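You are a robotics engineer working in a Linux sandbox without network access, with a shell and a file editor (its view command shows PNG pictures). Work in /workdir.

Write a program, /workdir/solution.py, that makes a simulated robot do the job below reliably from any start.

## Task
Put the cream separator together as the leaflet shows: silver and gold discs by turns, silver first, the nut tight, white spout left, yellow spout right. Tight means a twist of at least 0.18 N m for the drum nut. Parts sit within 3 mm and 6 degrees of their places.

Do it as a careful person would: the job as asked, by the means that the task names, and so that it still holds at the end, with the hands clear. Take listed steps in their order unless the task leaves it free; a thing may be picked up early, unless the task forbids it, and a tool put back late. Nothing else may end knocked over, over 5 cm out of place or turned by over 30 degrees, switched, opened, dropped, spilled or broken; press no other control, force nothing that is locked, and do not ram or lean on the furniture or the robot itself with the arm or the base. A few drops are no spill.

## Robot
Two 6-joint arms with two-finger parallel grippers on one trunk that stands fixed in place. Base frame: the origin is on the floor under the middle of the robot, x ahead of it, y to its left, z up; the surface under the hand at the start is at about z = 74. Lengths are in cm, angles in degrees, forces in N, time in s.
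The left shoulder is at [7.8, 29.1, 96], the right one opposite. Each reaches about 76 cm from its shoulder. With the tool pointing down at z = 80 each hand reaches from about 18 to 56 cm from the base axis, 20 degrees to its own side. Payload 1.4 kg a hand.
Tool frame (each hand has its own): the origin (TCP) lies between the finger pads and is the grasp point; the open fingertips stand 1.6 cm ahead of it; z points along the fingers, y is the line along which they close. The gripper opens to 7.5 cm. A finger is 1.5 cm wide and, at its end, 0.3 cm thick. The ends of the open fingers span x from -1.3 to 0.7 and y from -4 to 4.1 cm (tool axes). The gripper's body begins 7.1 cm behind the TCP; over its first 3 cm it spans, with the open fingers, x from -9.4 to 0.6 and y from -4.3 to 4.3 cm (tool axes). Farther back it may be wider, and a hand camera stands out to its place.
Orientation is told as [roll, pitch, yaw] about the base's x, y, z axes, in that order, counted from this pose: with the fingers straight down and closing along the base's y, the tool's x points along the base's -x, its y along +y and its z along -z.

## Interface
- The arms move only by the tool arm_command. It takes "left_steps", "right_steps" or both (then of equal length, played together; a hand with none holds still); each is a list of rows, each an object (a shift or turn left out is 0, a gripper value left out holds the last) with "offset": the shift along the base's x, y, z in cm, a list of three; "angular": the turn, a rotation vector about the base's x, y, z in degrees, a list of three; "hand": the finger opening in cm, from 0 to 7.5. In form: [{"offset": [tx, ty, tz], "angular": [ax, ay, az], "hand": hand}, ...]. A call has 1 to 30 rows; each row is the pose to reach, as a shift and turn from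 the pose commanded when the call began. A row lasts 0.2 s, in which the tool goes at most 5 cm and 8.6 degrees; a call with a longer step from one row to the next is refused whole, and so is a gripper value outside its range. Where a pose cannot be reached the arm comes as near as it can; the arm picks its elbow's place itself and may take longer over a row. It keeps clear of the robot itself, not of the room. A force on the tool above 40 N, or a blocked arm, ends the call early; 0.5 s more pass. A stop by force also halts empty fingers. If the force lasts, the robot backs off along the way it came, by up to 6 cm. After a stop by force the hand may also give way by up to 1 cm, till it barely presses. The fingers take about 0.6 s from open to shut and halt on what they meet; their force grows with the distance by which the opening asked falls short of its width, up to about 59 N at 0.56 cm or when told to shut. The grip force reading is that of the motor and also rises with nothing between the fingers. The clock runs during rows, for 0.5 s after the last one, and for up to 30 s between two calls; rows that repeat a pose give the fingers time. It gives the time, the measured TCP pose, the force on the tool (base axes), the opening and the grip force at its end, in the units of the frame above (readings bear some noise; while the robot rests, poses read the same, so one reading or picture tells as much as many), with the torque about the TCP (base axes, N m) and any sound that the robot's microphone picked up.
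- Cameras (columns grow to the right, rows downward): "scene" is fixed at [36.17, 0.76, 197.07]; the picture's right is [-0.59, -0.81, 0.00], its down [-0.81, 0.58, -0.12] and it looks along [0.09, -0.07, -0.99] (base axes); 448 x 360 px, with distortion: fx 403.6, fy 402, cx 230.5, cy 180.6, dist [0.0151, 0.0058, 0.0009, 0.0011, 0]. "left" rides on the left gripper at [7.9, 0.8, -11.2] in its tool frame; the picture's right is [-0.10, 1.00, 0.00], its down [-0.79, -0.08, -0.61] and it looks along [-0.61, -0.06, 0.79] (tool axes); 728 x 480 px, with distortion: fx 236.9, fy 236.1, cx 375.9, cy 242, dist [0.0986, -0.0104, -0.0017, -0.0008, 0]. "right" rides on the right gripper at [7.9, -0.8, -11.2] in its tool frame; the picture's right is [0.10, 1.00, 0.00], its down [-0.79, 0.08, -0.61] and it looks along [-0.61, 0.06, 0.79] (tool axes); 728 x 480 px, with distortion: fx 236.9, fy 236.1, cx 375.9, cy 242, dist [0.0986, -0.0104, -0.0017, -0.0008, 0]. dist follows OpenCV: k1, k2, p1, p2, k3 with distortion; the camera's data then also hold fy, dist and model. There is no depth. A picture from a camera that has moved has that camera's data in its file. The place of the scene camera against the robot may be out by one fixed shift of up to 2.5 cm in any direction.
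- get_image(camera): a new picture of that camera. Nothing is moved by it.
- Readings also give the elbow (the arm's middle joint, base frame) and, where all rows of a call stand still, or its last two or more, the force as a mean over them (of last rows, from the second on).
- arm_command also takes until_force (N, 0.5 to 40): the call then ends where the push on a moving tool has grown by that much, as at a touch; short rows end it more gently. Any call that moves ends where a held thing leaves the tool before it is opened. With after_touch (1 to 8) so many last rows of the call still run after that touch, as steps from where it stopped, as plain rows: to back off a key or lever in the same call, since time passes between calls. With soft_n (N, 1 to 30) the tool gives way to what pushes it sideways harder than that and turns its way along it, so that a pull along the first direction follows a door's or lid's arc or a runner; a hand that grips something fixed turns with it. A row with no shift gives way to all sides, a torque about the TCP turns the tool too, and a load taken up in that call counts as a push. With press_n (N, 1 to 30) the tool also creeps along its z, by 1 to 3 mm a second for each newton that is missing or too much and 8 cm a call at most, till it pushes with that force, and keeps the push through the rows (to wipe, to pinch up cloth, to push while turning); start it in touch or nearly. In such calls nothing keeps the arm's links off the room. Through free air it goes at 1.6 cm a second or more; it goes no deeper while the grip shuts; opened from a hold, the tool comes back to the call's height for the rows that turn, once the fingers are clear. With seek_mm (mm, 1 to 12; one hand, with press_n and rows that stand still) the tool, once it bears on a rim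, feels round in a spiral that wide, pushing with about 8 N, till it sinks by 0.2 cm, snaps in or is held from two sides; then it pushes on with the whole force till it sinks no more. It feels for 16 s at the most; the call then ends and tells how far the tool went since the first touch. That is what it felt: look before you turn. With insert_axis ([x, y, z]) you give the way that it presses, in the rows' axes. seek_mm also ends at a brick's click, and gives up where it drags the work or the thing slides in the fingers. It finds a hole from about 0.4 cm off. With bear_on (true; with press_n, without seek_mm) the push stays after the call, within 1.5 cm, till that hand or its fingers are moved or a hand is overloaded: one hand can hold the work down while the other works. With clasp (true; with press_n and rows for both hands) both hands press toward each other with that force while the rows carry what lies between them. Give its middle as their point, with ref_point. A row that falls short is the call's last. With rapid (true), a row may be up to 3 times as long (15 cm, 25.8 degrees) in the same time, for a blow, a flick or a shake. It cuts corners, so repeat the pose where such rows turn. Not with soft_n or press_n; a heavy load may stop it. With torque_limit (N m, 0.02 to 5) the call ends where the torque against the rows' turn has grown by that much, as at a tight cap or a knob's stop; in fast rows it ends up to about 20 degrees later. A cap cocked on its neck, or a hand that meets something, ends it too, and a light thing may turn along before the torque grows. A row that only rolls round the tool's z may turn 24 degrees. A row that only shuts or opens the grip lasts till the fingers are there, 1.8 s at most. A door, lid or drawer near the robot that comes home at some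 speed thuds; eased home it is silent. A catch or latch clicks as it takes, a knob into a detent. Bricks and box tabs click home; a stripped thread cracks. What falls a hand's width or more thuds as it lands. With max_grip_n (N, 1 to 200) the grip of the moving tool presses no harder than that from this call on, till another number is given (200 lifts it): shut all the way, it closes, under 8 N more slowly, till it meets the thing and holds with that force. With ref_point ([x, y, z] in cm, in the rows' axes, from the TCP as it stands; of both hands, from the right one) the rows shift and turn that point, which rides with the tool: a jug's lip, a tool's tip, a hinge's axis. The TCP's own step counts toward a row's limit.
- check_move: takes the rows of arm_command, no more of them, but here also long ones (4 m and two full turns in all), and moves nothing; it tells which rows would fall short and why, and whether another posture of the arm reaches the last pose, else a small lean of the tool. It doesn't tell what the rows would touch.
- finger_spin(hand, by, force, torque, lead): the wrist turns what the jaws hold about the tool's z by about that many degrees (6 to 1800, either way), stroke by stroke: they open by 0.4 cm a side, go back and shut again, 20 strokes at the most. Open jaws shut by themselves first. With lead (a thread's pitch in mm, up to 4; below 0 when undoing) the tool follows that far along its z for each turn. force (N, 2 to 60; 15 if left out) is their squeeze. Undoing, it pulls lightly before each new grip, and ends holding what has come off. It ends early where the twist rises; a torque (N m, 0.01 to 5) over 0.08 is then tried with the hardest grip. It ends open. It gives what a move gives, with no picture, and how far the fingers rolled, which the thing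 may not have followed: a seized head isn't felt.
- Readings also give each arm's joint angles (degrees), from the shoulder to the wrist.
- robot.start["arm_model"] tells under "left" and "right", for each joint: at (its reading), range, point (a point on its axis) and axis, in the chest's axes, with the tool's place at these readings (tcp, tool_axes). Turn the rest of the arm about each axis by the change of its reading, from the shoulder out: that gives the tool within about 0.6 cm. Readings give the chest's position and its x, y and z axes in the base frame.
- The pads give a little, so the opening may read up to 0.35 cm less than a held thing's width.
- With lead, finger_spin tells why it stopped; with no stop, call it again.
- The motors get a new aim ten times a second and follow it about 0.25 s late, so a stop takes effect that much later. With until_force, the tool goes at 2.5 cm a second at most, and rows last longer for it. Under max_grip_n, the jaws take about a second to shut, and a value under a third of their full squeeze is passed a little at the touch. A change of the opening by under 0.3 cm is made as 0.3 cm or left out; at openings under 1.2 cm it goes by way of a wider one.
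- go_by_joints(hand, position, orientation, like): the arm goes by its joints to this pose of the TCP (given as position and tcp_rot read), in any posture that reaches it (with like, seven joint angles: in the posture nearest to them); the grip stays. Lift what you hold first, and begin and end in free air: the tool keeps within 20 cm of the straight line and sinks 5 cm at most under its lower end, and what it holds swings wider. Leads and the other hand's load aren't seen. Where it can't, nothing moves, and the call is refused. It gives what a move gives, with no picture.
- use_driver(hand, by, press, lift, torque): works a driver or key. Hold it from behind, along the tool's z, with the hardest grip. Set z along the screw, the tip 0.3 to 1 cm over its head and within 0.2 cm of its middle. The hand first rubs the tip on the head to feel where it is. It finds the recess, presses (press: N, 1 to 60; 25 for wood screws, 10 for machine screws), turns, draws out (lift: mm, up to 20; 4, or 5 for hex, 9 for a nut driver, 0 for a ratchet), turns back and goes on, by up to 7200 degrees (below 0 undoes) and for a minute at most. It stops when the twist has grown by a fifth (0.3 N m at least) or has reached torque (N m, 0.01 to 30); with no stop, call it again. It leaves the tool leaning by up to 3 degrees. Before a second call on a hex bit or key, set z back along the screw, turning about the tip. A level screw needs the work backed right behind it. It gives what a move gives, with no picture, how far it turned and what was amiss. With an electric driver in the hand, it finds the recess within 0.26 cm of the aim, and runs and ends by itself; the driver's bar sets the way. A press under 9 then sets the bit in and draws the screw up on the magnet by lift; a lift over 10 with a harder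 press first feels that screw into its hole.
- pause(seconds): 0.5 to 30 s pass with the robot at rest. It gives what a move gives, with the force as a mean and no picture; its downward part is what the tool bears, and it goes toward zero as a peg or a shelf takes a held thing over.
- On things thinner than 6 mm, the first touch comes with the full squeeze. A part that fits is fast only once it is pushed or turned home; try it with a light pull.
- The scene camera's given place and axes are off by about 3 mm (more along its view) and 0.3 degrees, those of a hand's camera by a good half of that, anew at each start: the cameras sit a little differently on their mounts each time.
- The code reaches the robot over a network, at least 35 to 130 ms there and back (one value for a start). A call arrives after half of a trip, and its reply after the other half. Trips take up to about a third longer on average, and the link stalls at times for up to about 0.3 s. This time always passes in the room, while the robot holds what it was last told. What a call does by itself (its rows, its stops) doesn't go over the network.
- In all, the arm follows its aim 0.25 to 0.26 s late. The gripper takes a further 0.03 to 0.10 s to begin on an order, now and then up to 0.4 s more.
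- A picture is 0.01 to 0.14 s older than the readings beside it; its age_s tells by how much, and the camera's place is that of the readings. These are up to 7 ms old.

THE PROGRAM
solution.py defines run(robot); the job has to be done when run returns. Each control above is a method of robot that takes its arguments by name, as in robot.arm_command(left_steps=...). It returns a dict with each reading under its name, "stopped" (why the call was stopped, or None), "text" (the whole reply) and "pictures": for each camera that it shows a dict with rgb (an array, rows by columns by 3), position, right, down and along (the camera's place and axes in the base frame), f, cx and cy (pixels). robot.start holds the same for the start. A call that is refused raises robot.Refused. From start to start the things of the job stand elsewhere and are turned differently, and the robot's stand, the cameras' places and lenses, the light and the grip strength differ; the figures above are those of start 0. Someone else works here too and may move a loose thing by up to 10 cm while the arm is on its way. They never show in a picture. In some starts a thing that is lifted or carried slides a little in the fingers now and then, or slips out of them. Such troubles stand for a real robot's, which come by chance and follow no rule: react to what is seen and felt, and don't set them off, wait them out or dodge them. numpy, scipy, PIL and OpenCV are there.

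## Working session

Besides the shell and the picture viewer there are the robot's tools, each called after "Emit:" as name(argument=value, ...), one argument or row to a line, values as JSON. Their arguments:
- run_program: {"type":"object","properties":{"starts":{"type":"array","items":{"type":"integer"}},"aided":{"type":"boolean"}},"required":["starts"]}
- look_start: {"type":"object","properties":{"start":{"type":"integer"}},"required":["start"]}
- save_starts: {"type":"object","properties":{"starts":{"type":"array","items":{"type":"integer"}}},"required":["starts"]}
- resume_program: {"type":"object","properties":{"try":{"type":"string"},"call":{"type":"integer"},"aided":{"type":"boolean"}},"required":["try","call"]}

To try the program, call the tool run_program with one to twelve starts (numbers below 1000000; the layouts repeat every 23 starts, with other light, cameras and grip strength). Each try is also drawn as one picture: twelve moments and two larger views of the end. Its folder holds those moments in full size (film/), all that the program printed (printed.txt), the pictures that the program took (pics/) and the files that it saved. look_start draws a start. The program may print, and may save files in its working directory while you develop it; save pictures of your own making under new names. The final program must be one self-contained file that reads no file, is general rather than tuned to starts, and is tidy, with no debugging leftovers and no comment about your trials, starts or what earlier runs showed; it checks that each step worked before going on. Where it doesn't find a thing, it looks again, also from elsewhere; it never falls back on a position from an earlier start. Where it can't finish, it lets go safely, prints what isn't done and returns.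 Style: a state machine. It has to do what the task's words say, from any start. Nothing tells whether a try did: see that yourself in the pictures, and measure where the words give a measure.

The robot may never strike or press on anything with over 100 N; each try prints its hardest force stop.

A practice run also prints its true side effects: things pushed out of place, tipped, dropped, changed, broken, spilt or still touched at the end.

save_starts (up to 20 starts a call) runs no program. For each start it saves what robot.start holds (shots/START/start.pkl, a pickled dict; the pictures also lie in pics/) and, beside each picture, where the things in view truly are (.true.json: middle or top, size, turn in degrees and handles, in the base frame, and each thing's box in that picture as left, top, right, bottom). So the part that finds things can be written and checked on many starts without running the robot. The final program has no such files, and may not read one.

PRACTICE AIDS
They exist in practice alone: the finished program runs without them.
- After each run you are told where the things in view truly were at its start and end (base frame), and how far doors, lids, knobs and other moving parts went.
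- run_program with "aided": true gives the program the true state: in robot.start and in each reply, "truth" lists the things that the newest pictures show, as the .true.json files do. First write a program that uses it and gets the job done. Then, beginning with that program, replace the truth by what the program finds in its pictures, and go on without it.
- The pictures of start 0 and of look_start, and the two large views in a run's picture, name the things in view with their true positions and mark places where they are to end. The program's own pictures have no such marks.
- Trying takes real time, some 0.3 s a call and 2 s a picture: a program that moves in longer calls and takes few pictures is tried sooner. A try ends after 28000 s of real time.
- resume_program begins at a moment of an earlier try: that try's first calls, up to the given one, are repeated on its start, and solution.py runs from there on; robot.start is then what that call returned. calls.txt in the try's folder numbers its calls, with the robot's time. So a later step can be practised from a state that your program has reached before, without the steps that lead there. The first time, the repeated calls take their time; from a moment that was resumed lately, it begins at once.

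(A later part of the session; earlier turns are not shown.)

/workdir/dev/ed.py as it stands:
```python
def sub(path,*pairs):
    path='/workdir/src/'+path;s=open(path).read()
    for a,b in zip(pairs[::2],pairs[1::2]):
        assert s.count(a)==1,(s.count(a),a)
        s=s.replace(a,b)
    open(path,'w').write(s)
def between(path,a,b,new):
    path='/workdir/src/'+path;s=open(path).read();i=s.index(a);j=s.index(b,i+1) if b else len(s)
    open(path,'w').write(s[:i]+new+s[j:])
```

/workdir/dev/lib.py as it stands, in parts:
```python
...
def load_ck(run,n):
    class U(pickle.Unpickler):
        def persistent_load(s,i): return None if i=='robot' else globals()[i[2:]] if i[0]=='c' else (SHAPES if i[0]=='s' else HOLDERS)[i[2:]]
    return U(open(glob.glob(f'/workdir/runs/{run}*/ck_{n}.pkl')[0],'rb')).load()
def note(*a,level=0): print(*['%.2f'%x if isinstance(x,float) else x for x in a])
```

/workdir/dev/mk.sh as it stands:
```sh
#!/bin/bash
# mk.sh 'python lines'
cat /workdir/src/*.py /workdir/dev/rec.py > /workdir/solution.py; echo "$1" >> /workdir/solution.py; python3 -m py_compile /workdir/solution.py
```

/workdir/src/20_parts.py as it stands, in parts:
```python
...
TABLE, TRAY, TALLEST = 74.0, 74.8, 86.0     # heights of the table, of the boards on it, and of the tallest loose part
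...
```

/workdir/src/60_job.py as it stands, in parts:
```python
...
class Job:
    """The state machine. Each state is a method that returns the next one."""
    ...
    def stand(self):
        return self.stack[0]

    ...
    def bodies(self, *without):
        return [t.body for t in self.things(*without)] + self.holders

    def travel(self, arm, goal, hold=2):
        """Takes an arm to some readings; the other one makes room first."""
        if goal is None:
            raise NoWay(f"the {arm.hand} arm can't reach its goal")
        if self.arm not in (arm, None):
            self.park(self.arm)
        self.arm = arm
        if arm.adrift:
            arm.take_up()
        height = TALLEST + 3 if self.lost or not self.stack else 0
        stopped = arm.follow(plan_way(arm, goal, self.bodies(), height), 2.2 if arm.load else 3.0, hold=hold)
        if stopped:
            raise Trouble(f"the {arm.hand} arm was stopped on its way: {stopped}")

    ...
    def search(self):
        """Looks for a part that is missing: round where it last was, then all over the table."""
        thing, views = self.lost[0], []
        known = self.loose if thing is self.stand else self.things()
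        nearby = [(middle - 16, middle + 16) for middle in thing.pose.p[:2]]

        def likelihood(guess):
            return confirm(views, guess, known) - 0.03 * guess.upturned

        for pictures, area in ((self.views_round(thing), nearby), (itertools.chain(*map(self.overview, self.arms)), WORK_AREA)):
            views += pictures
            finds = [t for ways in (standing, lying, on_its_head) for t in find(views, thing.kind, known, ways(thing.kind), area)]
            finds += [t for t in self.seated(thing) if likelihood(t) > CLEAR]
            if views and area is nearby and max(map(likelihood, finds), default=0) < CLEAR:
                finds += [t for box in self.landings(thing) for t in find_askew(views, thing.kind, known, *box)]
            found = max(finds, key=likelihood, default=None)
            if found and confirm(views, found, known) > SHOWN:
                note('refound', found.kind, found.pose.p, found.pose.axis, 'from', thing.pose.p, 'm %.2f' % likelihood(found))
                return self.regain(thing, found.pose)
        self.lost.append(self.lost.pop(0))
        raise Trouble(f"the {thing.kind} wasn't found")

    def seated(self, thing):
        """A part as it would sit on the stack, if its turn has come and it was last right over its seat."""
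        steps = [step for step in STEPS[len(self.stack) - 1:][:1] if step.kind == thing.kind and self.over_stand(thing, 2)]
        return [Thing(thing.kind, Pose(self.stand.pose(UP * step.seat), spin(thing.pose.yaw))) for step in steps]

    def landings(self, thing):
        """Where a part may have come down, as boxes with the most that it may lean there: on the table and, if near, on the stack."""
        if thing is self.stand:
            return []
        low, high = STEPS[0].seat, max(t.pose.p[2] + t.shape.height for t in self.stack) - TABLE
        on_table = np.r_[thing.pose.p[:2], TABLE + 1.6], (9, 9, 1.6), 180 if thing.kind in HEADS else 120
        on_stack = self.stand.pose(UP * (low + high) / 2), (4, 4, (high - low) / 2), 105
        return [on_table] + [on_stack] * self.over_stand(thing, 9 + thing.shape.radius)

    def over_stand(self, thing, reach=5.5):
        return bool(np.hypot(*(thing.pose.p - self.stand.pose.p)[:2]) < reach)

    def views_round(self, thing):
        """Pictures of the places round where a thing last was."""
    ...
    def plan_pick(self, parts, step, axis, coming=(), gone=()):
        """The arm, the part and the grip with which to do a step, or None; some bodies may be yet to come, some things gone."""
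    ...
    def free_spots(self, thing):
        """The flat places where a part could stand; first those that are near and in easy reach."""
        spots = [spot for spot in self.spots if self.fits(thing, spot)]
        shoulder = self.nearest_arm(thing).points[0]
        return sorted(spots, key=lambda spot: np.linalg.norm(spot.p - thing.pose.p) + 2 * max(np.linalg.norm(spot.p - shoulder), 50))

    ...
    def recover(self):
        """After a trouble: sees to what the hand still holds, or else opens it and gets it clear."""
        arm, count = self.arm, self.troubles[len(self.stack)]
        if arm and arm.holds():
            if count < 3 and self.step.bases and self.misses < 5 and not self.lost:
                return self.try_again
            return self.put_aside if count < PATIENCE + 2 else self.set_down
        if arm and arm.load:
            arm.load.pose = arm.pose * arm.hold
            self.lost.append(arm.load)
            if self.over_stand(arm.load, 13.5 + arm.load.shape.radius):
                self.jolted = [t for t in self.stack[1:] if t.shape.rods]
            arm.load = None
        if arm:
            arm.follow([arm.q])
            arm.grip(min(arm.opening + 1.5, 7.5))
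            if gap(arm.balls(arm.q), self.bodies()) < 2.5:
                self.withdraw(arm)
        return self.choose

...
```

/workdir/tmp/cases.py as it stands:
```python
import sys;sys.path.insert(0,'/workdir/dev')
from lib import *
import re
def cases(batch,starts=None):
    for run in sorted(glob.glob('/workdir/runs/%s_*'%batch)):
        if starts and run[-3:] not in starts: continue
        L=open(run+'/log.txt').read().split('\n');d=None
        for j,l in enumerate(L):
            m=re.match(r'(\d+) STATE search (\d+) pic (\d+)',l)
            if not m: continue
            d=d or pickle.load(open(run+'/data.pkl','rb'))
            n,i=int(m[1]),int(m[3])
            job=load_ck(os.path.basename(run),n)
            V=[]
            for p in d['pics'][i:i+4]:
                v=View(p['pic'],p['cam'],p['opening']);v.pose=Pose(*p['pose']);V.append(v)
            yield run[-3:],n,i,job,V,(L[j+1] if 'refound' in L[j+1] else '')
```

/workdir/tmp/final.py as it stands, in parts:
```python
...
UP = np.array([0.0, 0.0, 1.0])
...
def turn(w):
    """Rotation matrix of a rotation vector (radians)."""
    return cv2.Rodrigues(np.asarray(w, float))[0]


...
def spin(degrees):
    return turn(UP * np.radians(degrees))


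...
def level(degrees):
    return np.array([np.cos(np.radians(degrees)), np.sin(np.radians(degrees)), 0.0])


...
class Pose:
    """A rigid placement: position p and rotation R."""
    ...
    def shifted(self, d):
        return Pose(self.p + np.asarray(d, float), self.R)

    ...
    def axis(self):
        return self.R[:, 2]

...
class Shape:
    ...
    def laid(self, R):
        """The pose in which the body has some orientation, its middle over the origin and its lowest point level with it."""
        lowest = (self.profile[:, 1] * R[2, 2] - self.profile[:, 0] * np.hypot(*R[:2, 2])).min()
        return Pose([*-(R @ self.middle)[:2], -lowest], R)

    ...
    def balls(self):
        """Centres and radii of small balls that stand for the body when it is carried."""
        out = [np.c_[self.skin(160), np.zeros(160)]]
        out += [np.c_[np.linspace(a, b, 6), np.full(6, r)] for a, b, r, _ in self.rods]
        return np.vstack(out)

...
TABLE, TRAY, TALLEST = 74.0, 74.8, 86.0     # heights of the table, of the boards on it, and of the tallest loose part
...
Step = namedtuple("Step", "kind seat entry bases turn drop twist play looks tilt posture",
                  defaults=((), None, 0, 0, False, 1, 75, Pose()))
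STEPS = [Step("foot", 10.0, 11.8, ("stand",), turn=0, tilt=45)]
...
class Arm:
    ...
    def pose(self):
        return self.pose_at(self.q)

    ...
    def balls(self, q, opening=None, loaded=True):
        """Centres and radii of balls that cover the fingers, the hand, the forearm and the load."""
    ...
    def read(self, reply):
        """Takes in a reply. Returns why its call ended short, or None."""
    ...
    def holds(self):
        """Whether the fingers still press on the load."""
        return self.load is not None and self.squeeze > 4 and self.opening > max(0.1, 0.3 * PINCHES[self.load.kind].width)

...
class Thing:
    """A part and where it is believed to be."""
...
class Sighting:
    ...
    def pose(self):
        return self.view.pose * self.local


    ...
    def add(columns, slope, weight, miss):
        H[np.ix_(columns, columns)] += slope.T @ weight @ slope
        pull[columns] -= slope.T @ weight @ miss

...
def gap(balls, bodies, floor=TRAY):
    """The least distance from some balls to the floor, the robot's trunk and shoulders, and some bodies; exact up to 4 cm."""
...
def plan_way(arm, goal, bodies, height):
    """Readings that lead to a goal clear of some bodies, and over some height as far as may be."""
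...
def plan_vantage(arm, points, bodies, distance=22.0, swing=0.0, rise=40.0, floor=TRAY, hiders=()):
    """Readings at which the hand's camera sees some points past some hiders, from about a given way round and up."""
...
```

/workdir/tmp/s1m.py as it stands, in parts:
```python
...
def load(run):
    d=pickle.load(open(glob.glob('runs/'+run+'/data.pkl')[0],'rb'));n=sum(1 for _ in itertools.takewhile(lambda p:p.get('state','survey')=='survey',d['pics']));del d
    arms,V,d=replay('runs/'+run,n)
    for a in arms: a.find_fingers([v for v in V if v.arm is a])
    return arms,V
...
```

```bash
cd /workdir; head -30 runs/063_start195/log.txt | cut -c1-150; sed -n 1,5p runs/063_start195/calls.txt | cut -c1-200
```

```text
1169 STATE choose 18 pic 0
1169 STATE search 18 pic 0
1171 STATE recover 18 pic 0
1174 STATE choose 18 pic 0
1174 STATE search 18 pic 0
1236 STATE recover 18 pic 29
1238 STATE choose 18 pic 29
1238 STATE search 18 pic 29
1300 STATE recover 18 pic 58
1302 STATE choose 18 pic 58
1302 STATE search 18 pic 58
1360 STATE recover 18 pic 85
1362 STATE choose 18 pic 85
1362 STATE search 18 pic 85
1424 STATE recover 18 pic 114
1426 STATE choose 18 pic 114
1426 STATE search 18 pic 114
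1489 STATE recover 18 pic 143
1491 STATE choose 18 pic 143
1491 STATE search 18 pic 143
1555 STATE recover 18 pic 173
1557 STATE choose 18 pic 173
1557 STATE search 18 pic 173
1618 STATE recover 18 pic 202
1620 STATE choose 18 pic 202
1620 STATE finish 18 pic 202
1621 STATE report 18 pic 202
1 3.7 s arm_command
2 9.9 s arm_command
3 9.9 s get_image
4 12.7 s arm_command
5 12.7 s get_image
```

View /workdir/runs/063_start195/film.png

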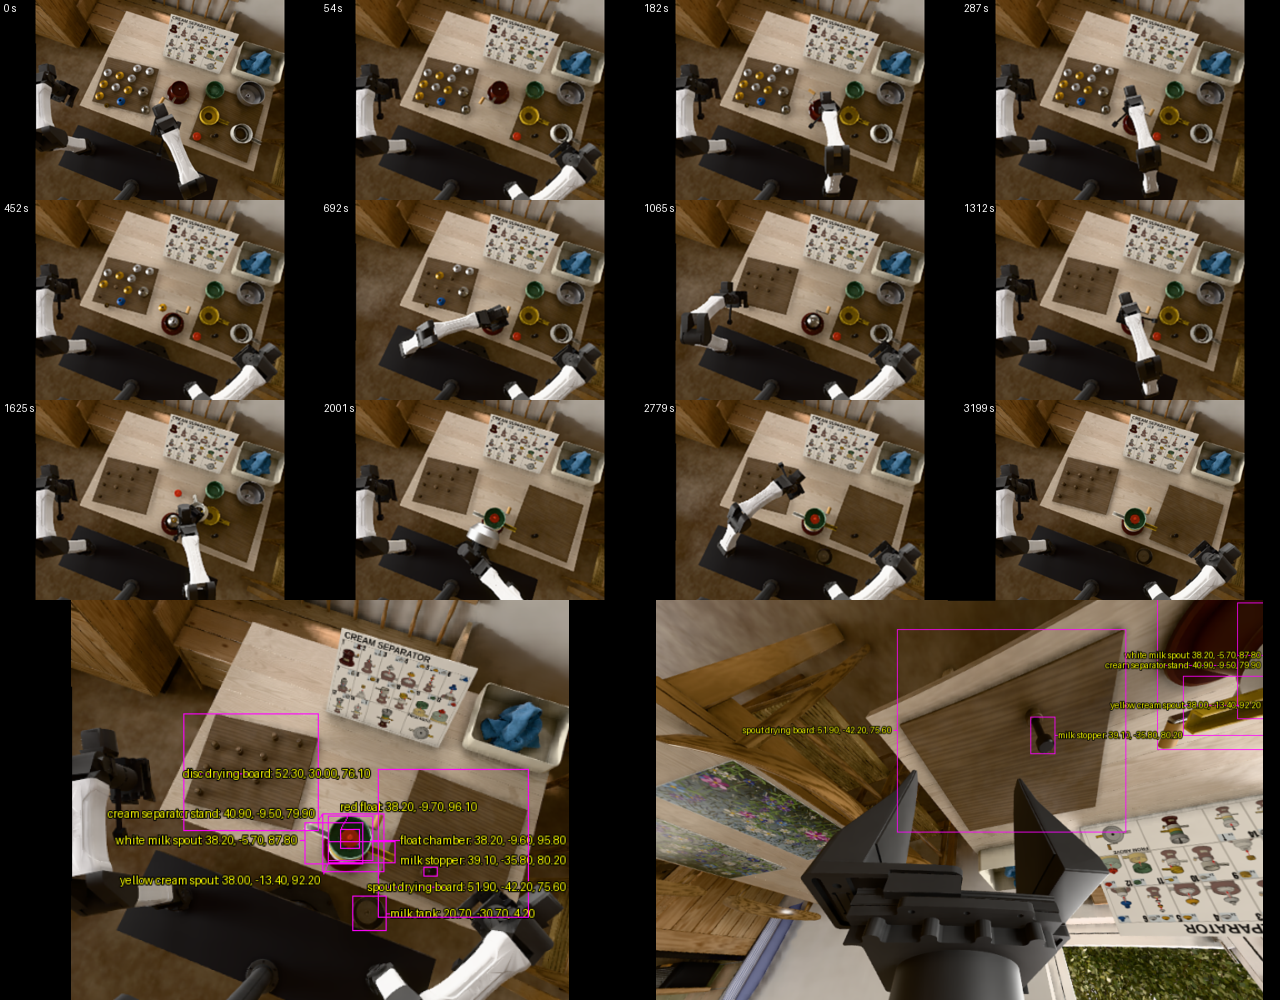

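```bash
cd /workdir; ls -l --time-style=full-iso runs/063_start195 | awk '{print $7,$9}' | sort | sed -n '1,4p;$p'; ls -l --time-style=full-iso runs/063_start195/pics | awk '{print $7,$9}' | sort | sed -n '2,3p;$p'; for r in runs/062*; do ls -l --time-style=full-iso $r | awk '{print $7}' | sort | sed -n '2p;$p' | cut -c1-8 | tr '\n' ' '; echo $r; done; uptime
```

```text
 
00:00:00.000000000 calls.txt
00:00:00.000000000 film.png
08:52:05.289212459 solution.py
10:08:18.649560762 film
00:00:00.000000000 1242_right.json
00:00:00.000000000 1242_right.png
00:00:00.000000000 1691_right.png
00:00:00 08:04:11 runs/062_start191
00:00:00 07:53:42 runs/062_start192
00:00:00 07:59:23 runs/062_start193
00:00:00 08:07:05 runs/062_start194
00:00:00 08:41:21 runs/062_start195
00:00:00 08:06:32 runs/062_start196
00:00:00 07:55:58 runs/062_start197
00:00:00 08:38:17 runs/062_start198
 10:10:02 up 15:20,  0 users,  load average: 0.10, 0.31, 0.35
```

```bash
cd /workdir; for r in runs/063* runs/062*; do echo $r $(stat -c '%n %y' $r/solution.py $r/log.txt $r/ck_* $r/data.pkl | sed 's/.*\///' | awk '{print substr($3,1,8),$1}' | sort | sed -n '1,3p;$p' | tr '\n' ' '); done; for r in runs/058*; do echo $r $(stat -c '%y' $r/solution.py $r/printed.txt $r/film $r| cut -c12-19); done
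```

```text
runs/063_start195 08:52:05 solution.py 09:39:20 ck_1169.pkl 09:39:42 ck_1171.pkl 10:07:27 log.txt
runs/062_start191 07:32:20 solution.py 07:38:51 ck_55.pkl 07:42:41 ck_201.pkl 08:03:43 log.txt
runs/062_start192 07:32:20 solution.py 07:38:39 ck_55.pkl 07:41:32 ck_158.pkl 07:53:23 log.txt
runs/062_start193 07:32:53 solution.py 07:39:06 ck_55.pkl 07:42:02 ck_168.pkl 07:59:02 log.txt
runs/062_start194 07:32:50 solution.py 07:39:06 ck_55.pkl 07:42:38 ck_202.pkl 08:06:39 log.txt
runs/062_start195 07:32:20 solution.py 07:38:49 ck_55.pkl 07:42:32 ck_204.pkl 08:40:38 log.txt
runs/062_start196 07:32:21 solution.py 07:38:43 ck_55.pkl 07:41:05 ck_139.pkl 08:06:04 log.txt
runs/062_start197 07:32:48 solution.py 07:38:59 ck_55.pkl 07:41:42 ck_159.pkl 07:55:38 log.txt
runs/062_start198 07:32:47 solution.py 07:39:05 ck_55.pkl 07:42:53 ck_199.pkl 08:37:34 log.txt
runs/058_start151 03:10:02 04:06:36 04:07:07 04:07:07
runs/058_start152 03:10:01 04:06:07 04:06:42 04:06:42
runs/058_start153 03:10:02 04:06:32 04:07:05 04:07:05
runs/058_start154 03:10:16 04:07:00 04:07:32 04:07:32
runs/058_start155 03:10:38 04:05:45 04:06:16 04:06:16
runs/058_start156 03:10:02 04:05:46 04:06:20 04:06:21
runs/058_start157 03:10:40 04:06:36 04:07:07 04:07:07
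runs/058_start158 03:10:19 04:03:56 04:04:30 04:04:30
runs/058_start159 03:10:34 04:07:27 04:07:58 04:07:59
runs/058_start160 03:10:20 04:06:11 04:06:43 04:06:43
runs/058_start161 03:10:20 04:05:56 04:06:29 04:06:29
runs/058_start162 03:10:37 04:07:21 04:07:56 04:07:56
```

```bash
cd /workdir; cat dev/stage2.py; grep -n "self.bodies()" src/60_job.py | cut -c1-170
```

```text
PLANS={}
def LATE(j,n):
    global RNG
    RNG=RNG or np.random.default_rng(int(abs(sum(REC.start['left_position']))*1000+abs(sum(REC.start['left_joint angles']))*10))
    h=len(j.stack)
    if h not in PLANS: PLANS[h]=RNG.random()<(0.04 if 1<h<11 else 0.3),int(RNG.integers(2,10))
    go,back=PLANS[h]
    if go and j.state.__name__=='carry' and 8<n<=30: return max(n-2-back,2)
    if go and j.state.__name__=='carry' and n>30: return 27
STOP=lambda j: j.troubles[len(j.stack)]>=5
_choose=Job.choose
def choose(self):
    h=len(self.stack)
    if h==9 and not self.lost and not self.floor and (h,'staged') not in SEEN:
            step=STEPS[h-1];parts=[t for t in self.loose if t.kind==step.kind]
            SEEN.add((h,'staged'))
            for t in parts:
                spots=[Pose([*(t.pose.p+5.5*level(a))[:2],TRAY]) for a in (225,135,45)]+self.free_spots(t)[:2]
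                for spot in spots:
                    self.step,self.axis=Step(t.kind,0,6,drop=6,tilt=180,posture=t.shape.laid(turn(np.radians(100)*level(0)))),spot
                    self.plan=self.plan_pick([t],self.step._replace(drop=5),spot)
                    if self.plan: note('STAGE',t.kind,spot.p);return self.pick
    return _choose(self)
Job.choose=choose
90:        stopped = arm.follow(plan_way(arm, goal, self.bodies(), height), 2.2 if arm.load else 3.0, hold=hold)
101:        tool, bodies, options = arm.pose, self.bodies(), []
115:        self.travel(arm, plan_vantage(arm, points, self.bodies(), 13 + 1.3 * thing.shape.extent, hiders=hiders, **how), 3)
124:            if goal is not None and gap(arm.balls(goal), self.bodies()) > 3:
282:                    self.travel(arm, plan_vantage(arm, np.array(points), self.bodies(), *place, TALLEST, self.bodies()), 3)
535:        setting = plan_setting(arm, step, arm.hold, self.axis, self.bodies())
690:                self.travel(self.arm, plan_vantage(self.arm, points, self.bodies(), 21, swing, 20), 3)
850:            if gap(arm.balls(arm.q), self.bodies()) < 2.5:
869:            if plan_setting(arm, self.step, arm.hold, self.axis, self.bodies()):
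```

```bash
cd /workdir; python3 - <<'EOF'
import sys;sys.path.insert(0,'dev')
from ed import *
between('60_job.py','    def seated(','    def landings(','')
sub('60_job.py','''    def travel(self, arm, goal, hold=2):
''','''    def seated(self, thing, reach):
        """A part as it would sit on the stack, if its turn has come and it was last within some reach of the axis."""
        steps = [step for step in STEPS[len(self.stack) - 1:][:1] if step.kind == thing.kind and self.over_stand(thing, reach)]
        return [Thing(thing.kind, Pose(self.stand.pose(UP * step.seat), spin(thing.pose.yaw))) for step in steps]

    def obstacles(self):
        """The bodies, and the room that a part may take up if it has fallen onto the stack."""
        fallen = [t for thing in self.lost for t in self.seated(thing, 5.5 + thing.shape.radius)]
        return self.bodies() + [(t.shape, t.pose.shifted(rise * UP)) for t in fallen for rise in (0, 3)]

    def travel(self, arm, goal, hold=2):
''','self.seated(thing) if','self.seated(thing, 2) if',
'plan_way(arm, goal, self.bodies(), height)','plan_way(arm, goal, self.obstacles(), height)',
'gap(arm.balls(goal), self.bodies()) > 3','gap(arm.balls(goal), self.obstacles()) > 3',
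'plan_vantage(arm, np.array(points), self.bodies(), *place','plan_vantage(arm, np.array(points), self.obstacles(), *place',
'''        arm, count = self.arm, self.troubles[len(self.stack)]
        if arm and arm.holds():
''','''        arm, count = self.arm, self.troubles[len(self.stack)]
        dropped = arm and arm.load
        if arm and arm.holds():
''','''        if arm and arm.load:
            arm.load.pose = arm.pose * arm.hold
            self.lost.append(arm.load)
            if self.over_stand(arm.load, 13.5 + arm.load.shape.radius):
                self.jolted = [t for t in self.stack[1:] if t.shape.rods]
            arm.load = None
''','''        if dropped:
            dropped.pose, arm.load = arm.pose * arm.hold, None
            self.lost.append(dropped)
            if self.over_stand(dropped, 13.5 + dropped.shape.radius):
                self.jolted = [t for t in self.stack[1:] if t.shape.rods]
''','            if gap(arm.balls(arm.q), self.bodies()) < 2.5:','            if dropped or gap(arm.balls(arm.q), self.bodies()) < 2.5:')
EOF
sed -n '/def recover/,/def try_again/p;/def set_down/,/def finish/p' src/60_job.py
cat > dev/stage3.py <<'EOF'
T0=time.time()
def rng():
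    global RNG
    RNG=RNG or np.random.default_rng(int(abs(sum(REC.start['left_position']))*1000+abs(sum(REC.start['left_joint angles']))*10))
    return RNG
MODE=None
def HOOK(job):
    global MODE
    r=rng();MODE=dict(disc=r.random()<0.4,lower=int(r.integers(2,11)),neck=int(r.choice([0,100,100,130])),spout=int(r.integers(0,3)),off=float(r.choice([-14,-8,8,14])),late=str(r.choice(['bowl','bowl','chamber','float','plug'])),state=str(r.choice(['line_up','lower','pick'])))
    if MODE['disc']: MODE['neck']=0
    note('MODE',MODE)
    for k in ([14-1] if MODE['spout']==0 else [15-1] if MODE['spout']==1 else []):
        STEPS[k]=STEPS[k]._replace(turn=STEPS[k].turn+MODE['off'])
def LATE(j,n):
    if len(j.stack)==MODE['lower'] and j.state.__name__=='lower' and j.arm.pose.p[2]<j.axis.p[2]+j.step.seat+4.5: return 0
    if j.step.kind==MODE['late'] and j.state.__name__==MODE['state'] and j.arm.load.kind==MODE['late']: return min(2,n-1) if MODE['state']=='pick' else 0
STOP=lambda j: j.troubles[len(j.stack)]>=5 or time.time()-T0>66*60
_choose=Job.choose
def choose(self):
    h=len(self.stack)
    if h==17 and (h,'knock') not in SEEN and MODE['spout']<2:
        SEEN.add((h,'knock'));k=13+MODE['spout'];STEPS[k]=STEPS[k]._replace(turn=(90,-90)[MODE['spout']]);self.jolted=self.stack[14:16];note('KNOCK',STEPS[k].kind)
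    if (h==7 and MODE['disc'] or h==11 and MODE['neck']) and not self.lost and not self.floor and (h,'staged') not in SEEN:
            step=STEPS[h-1];parts=[t for t in self.loose if t.kind==step.kind]
            SEEN.add((h,'staged'))
            for t in parts:
                spots=[Pose([*(t.pose.p+5.5*level(a))[:2],TRAY]) for a in (225,135,45) if h==7]+self.free_spots(t)[:3]
                for spot,ang in itertools.product(spots,(MODE['neck'] or 100,100)):
                    self.step,self.axis=Step(t.kind,0,6,drop=6,tilt=180,posture=t.shape.laid(turn(np.radians(ang)*level(0)))),spot
                    self.plan=self.plan_pick([t],self.step._replace(drop=5),spot)
                    if self.plan: note('STAGE',t.kind,spot.p);return self.pick
    return _choose(self)
Job.choose=choose
EOF
dev/mk.sh "$(cat dev/stage3.py)"; python3 -c "
exec(open('dev/lib.py').read())
print([(i,s.kind) for i,s in enumerate(STEPS)])"; python3 dev/final.py tmp/final.py
```

```text
    def recover(self):
        """After a trouble: sees to what the hand still holds, or else opens it and gets it clear."""
        arm, count = self.arm, self.troubles[len(self.stack)]
        dropped = arm and arm.load
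        if arm and arm.holds():
            if count < 3 and self.step.bases and self.misses < 5 and not self.lost:
                return self.try_again
            return self.put_aside if count < PATIENCE + 2 else self.set_down
        if dropped:
            dropped.pose, arm.load = arm.pose * arm.hold, None
            self.lost.append(dropped)
            if self.over_stand(dropped, 13.5 + dropped.shape.radius):
                self.jolted = [t for t in self.stack[1:] if t.shape.rods]
        if arm:
            arm.follow([arm.q])
            arm.grip(min(arm.opening + 1.5, 7.5))
            if dropped or gap(arm.balls(arm.q), self.bodies()) < 2.5:
                self.withdraw(arm)
        return self.choose

    def try_again(self):
    def set_down(self):
        """Takes the part over a free place at the lean at which it is held, lowers it till it touches, and lets it go."""
        arm, thing = self.arm, self.arm.load
        for spot, swing in itertools.product(self.places_for(thing), (0, -30, 30, -60, 60)):
            tool = arm.pose.turned(spin(arm.outward(spot.p) - arm.outward(arm.pose.p) + swing), arm.pose.p)
            tool = spot * thing.shape.laid(tool.R @ arm.hold.R) * arm.hold.inverse()
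            if ease(arm, [tool, tool.shifted((LIFT + 1) * UP)], arm.opening, []):
                with suppress(NoWay):
                    self.travel(arm, arm.solve(tool.shifted((LIFT + 1) * UP)))
                    break
        arm.glide(arm.pose.shifted((TABLE - 0.5 - self.footing(arm)[2]) * UP), 0.5, until_force=7)
        thing.pose, arm.load = arm.pose * arm.hold, None
        self.lost.append(thing)
        return self.recover

    def finish(self):
[(0, 'foot'), (1, 'silver'), (2, 'gold'), (3, 'silver'), (4, 'gold'), (5, 'silver'), (6, 'gold'), (7, 'silver'), (8, 'gold'), (9, 'silver'), (10, 'neck'), (11, 'hood'), (12, 'nut'), (13, 'white'), (14, 'yellow'), (15, 'chamber'), (16, 'float'), (17, 'bowl'), (18, 'plug')]
2470 lines; longest 147
```

```bash
cd /workdir; sed -i 's/time.time()-T0>66\*60/time.time()-T0>72*60/' dev/stage3.py; dev/mk.sh "$(cat dev/stage3.py)"; cat > tmp/t29.py <<'EOF'
exec(open('/workdir/tmp/cases.py').read())
job=load_ck('062_start195',1169);job.jolted=[]
t=job.lost[0];print(t.kind,t.pose.p,len(job.obstacles())-len(job.bodies()))
arm=job.right
job.travel=lambda arm,goal,hold=2:(print(len(plan_way(arm,goal,job.obstacles(),TALLEST+3)),gap(arm.balls(goal),job.obstacles())),setattr(arm,'q',goal))
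arm.look=lambda:0
print(len(list(job.views_round(t))))
EOF
export OMP_NUM_THREADS=1 OPENBLAS_NUM_THREADS=1; python3 tmp/t29.py
```

```text
bowl [ 37.07  -9.7  107.38] 2
3 3.15211375600562
3 3.2924138749837057
3 3.969570308770061
3 4.37821474736698
3 4.337500190734863
1 4.334375
1 5.323856658244249
7
```

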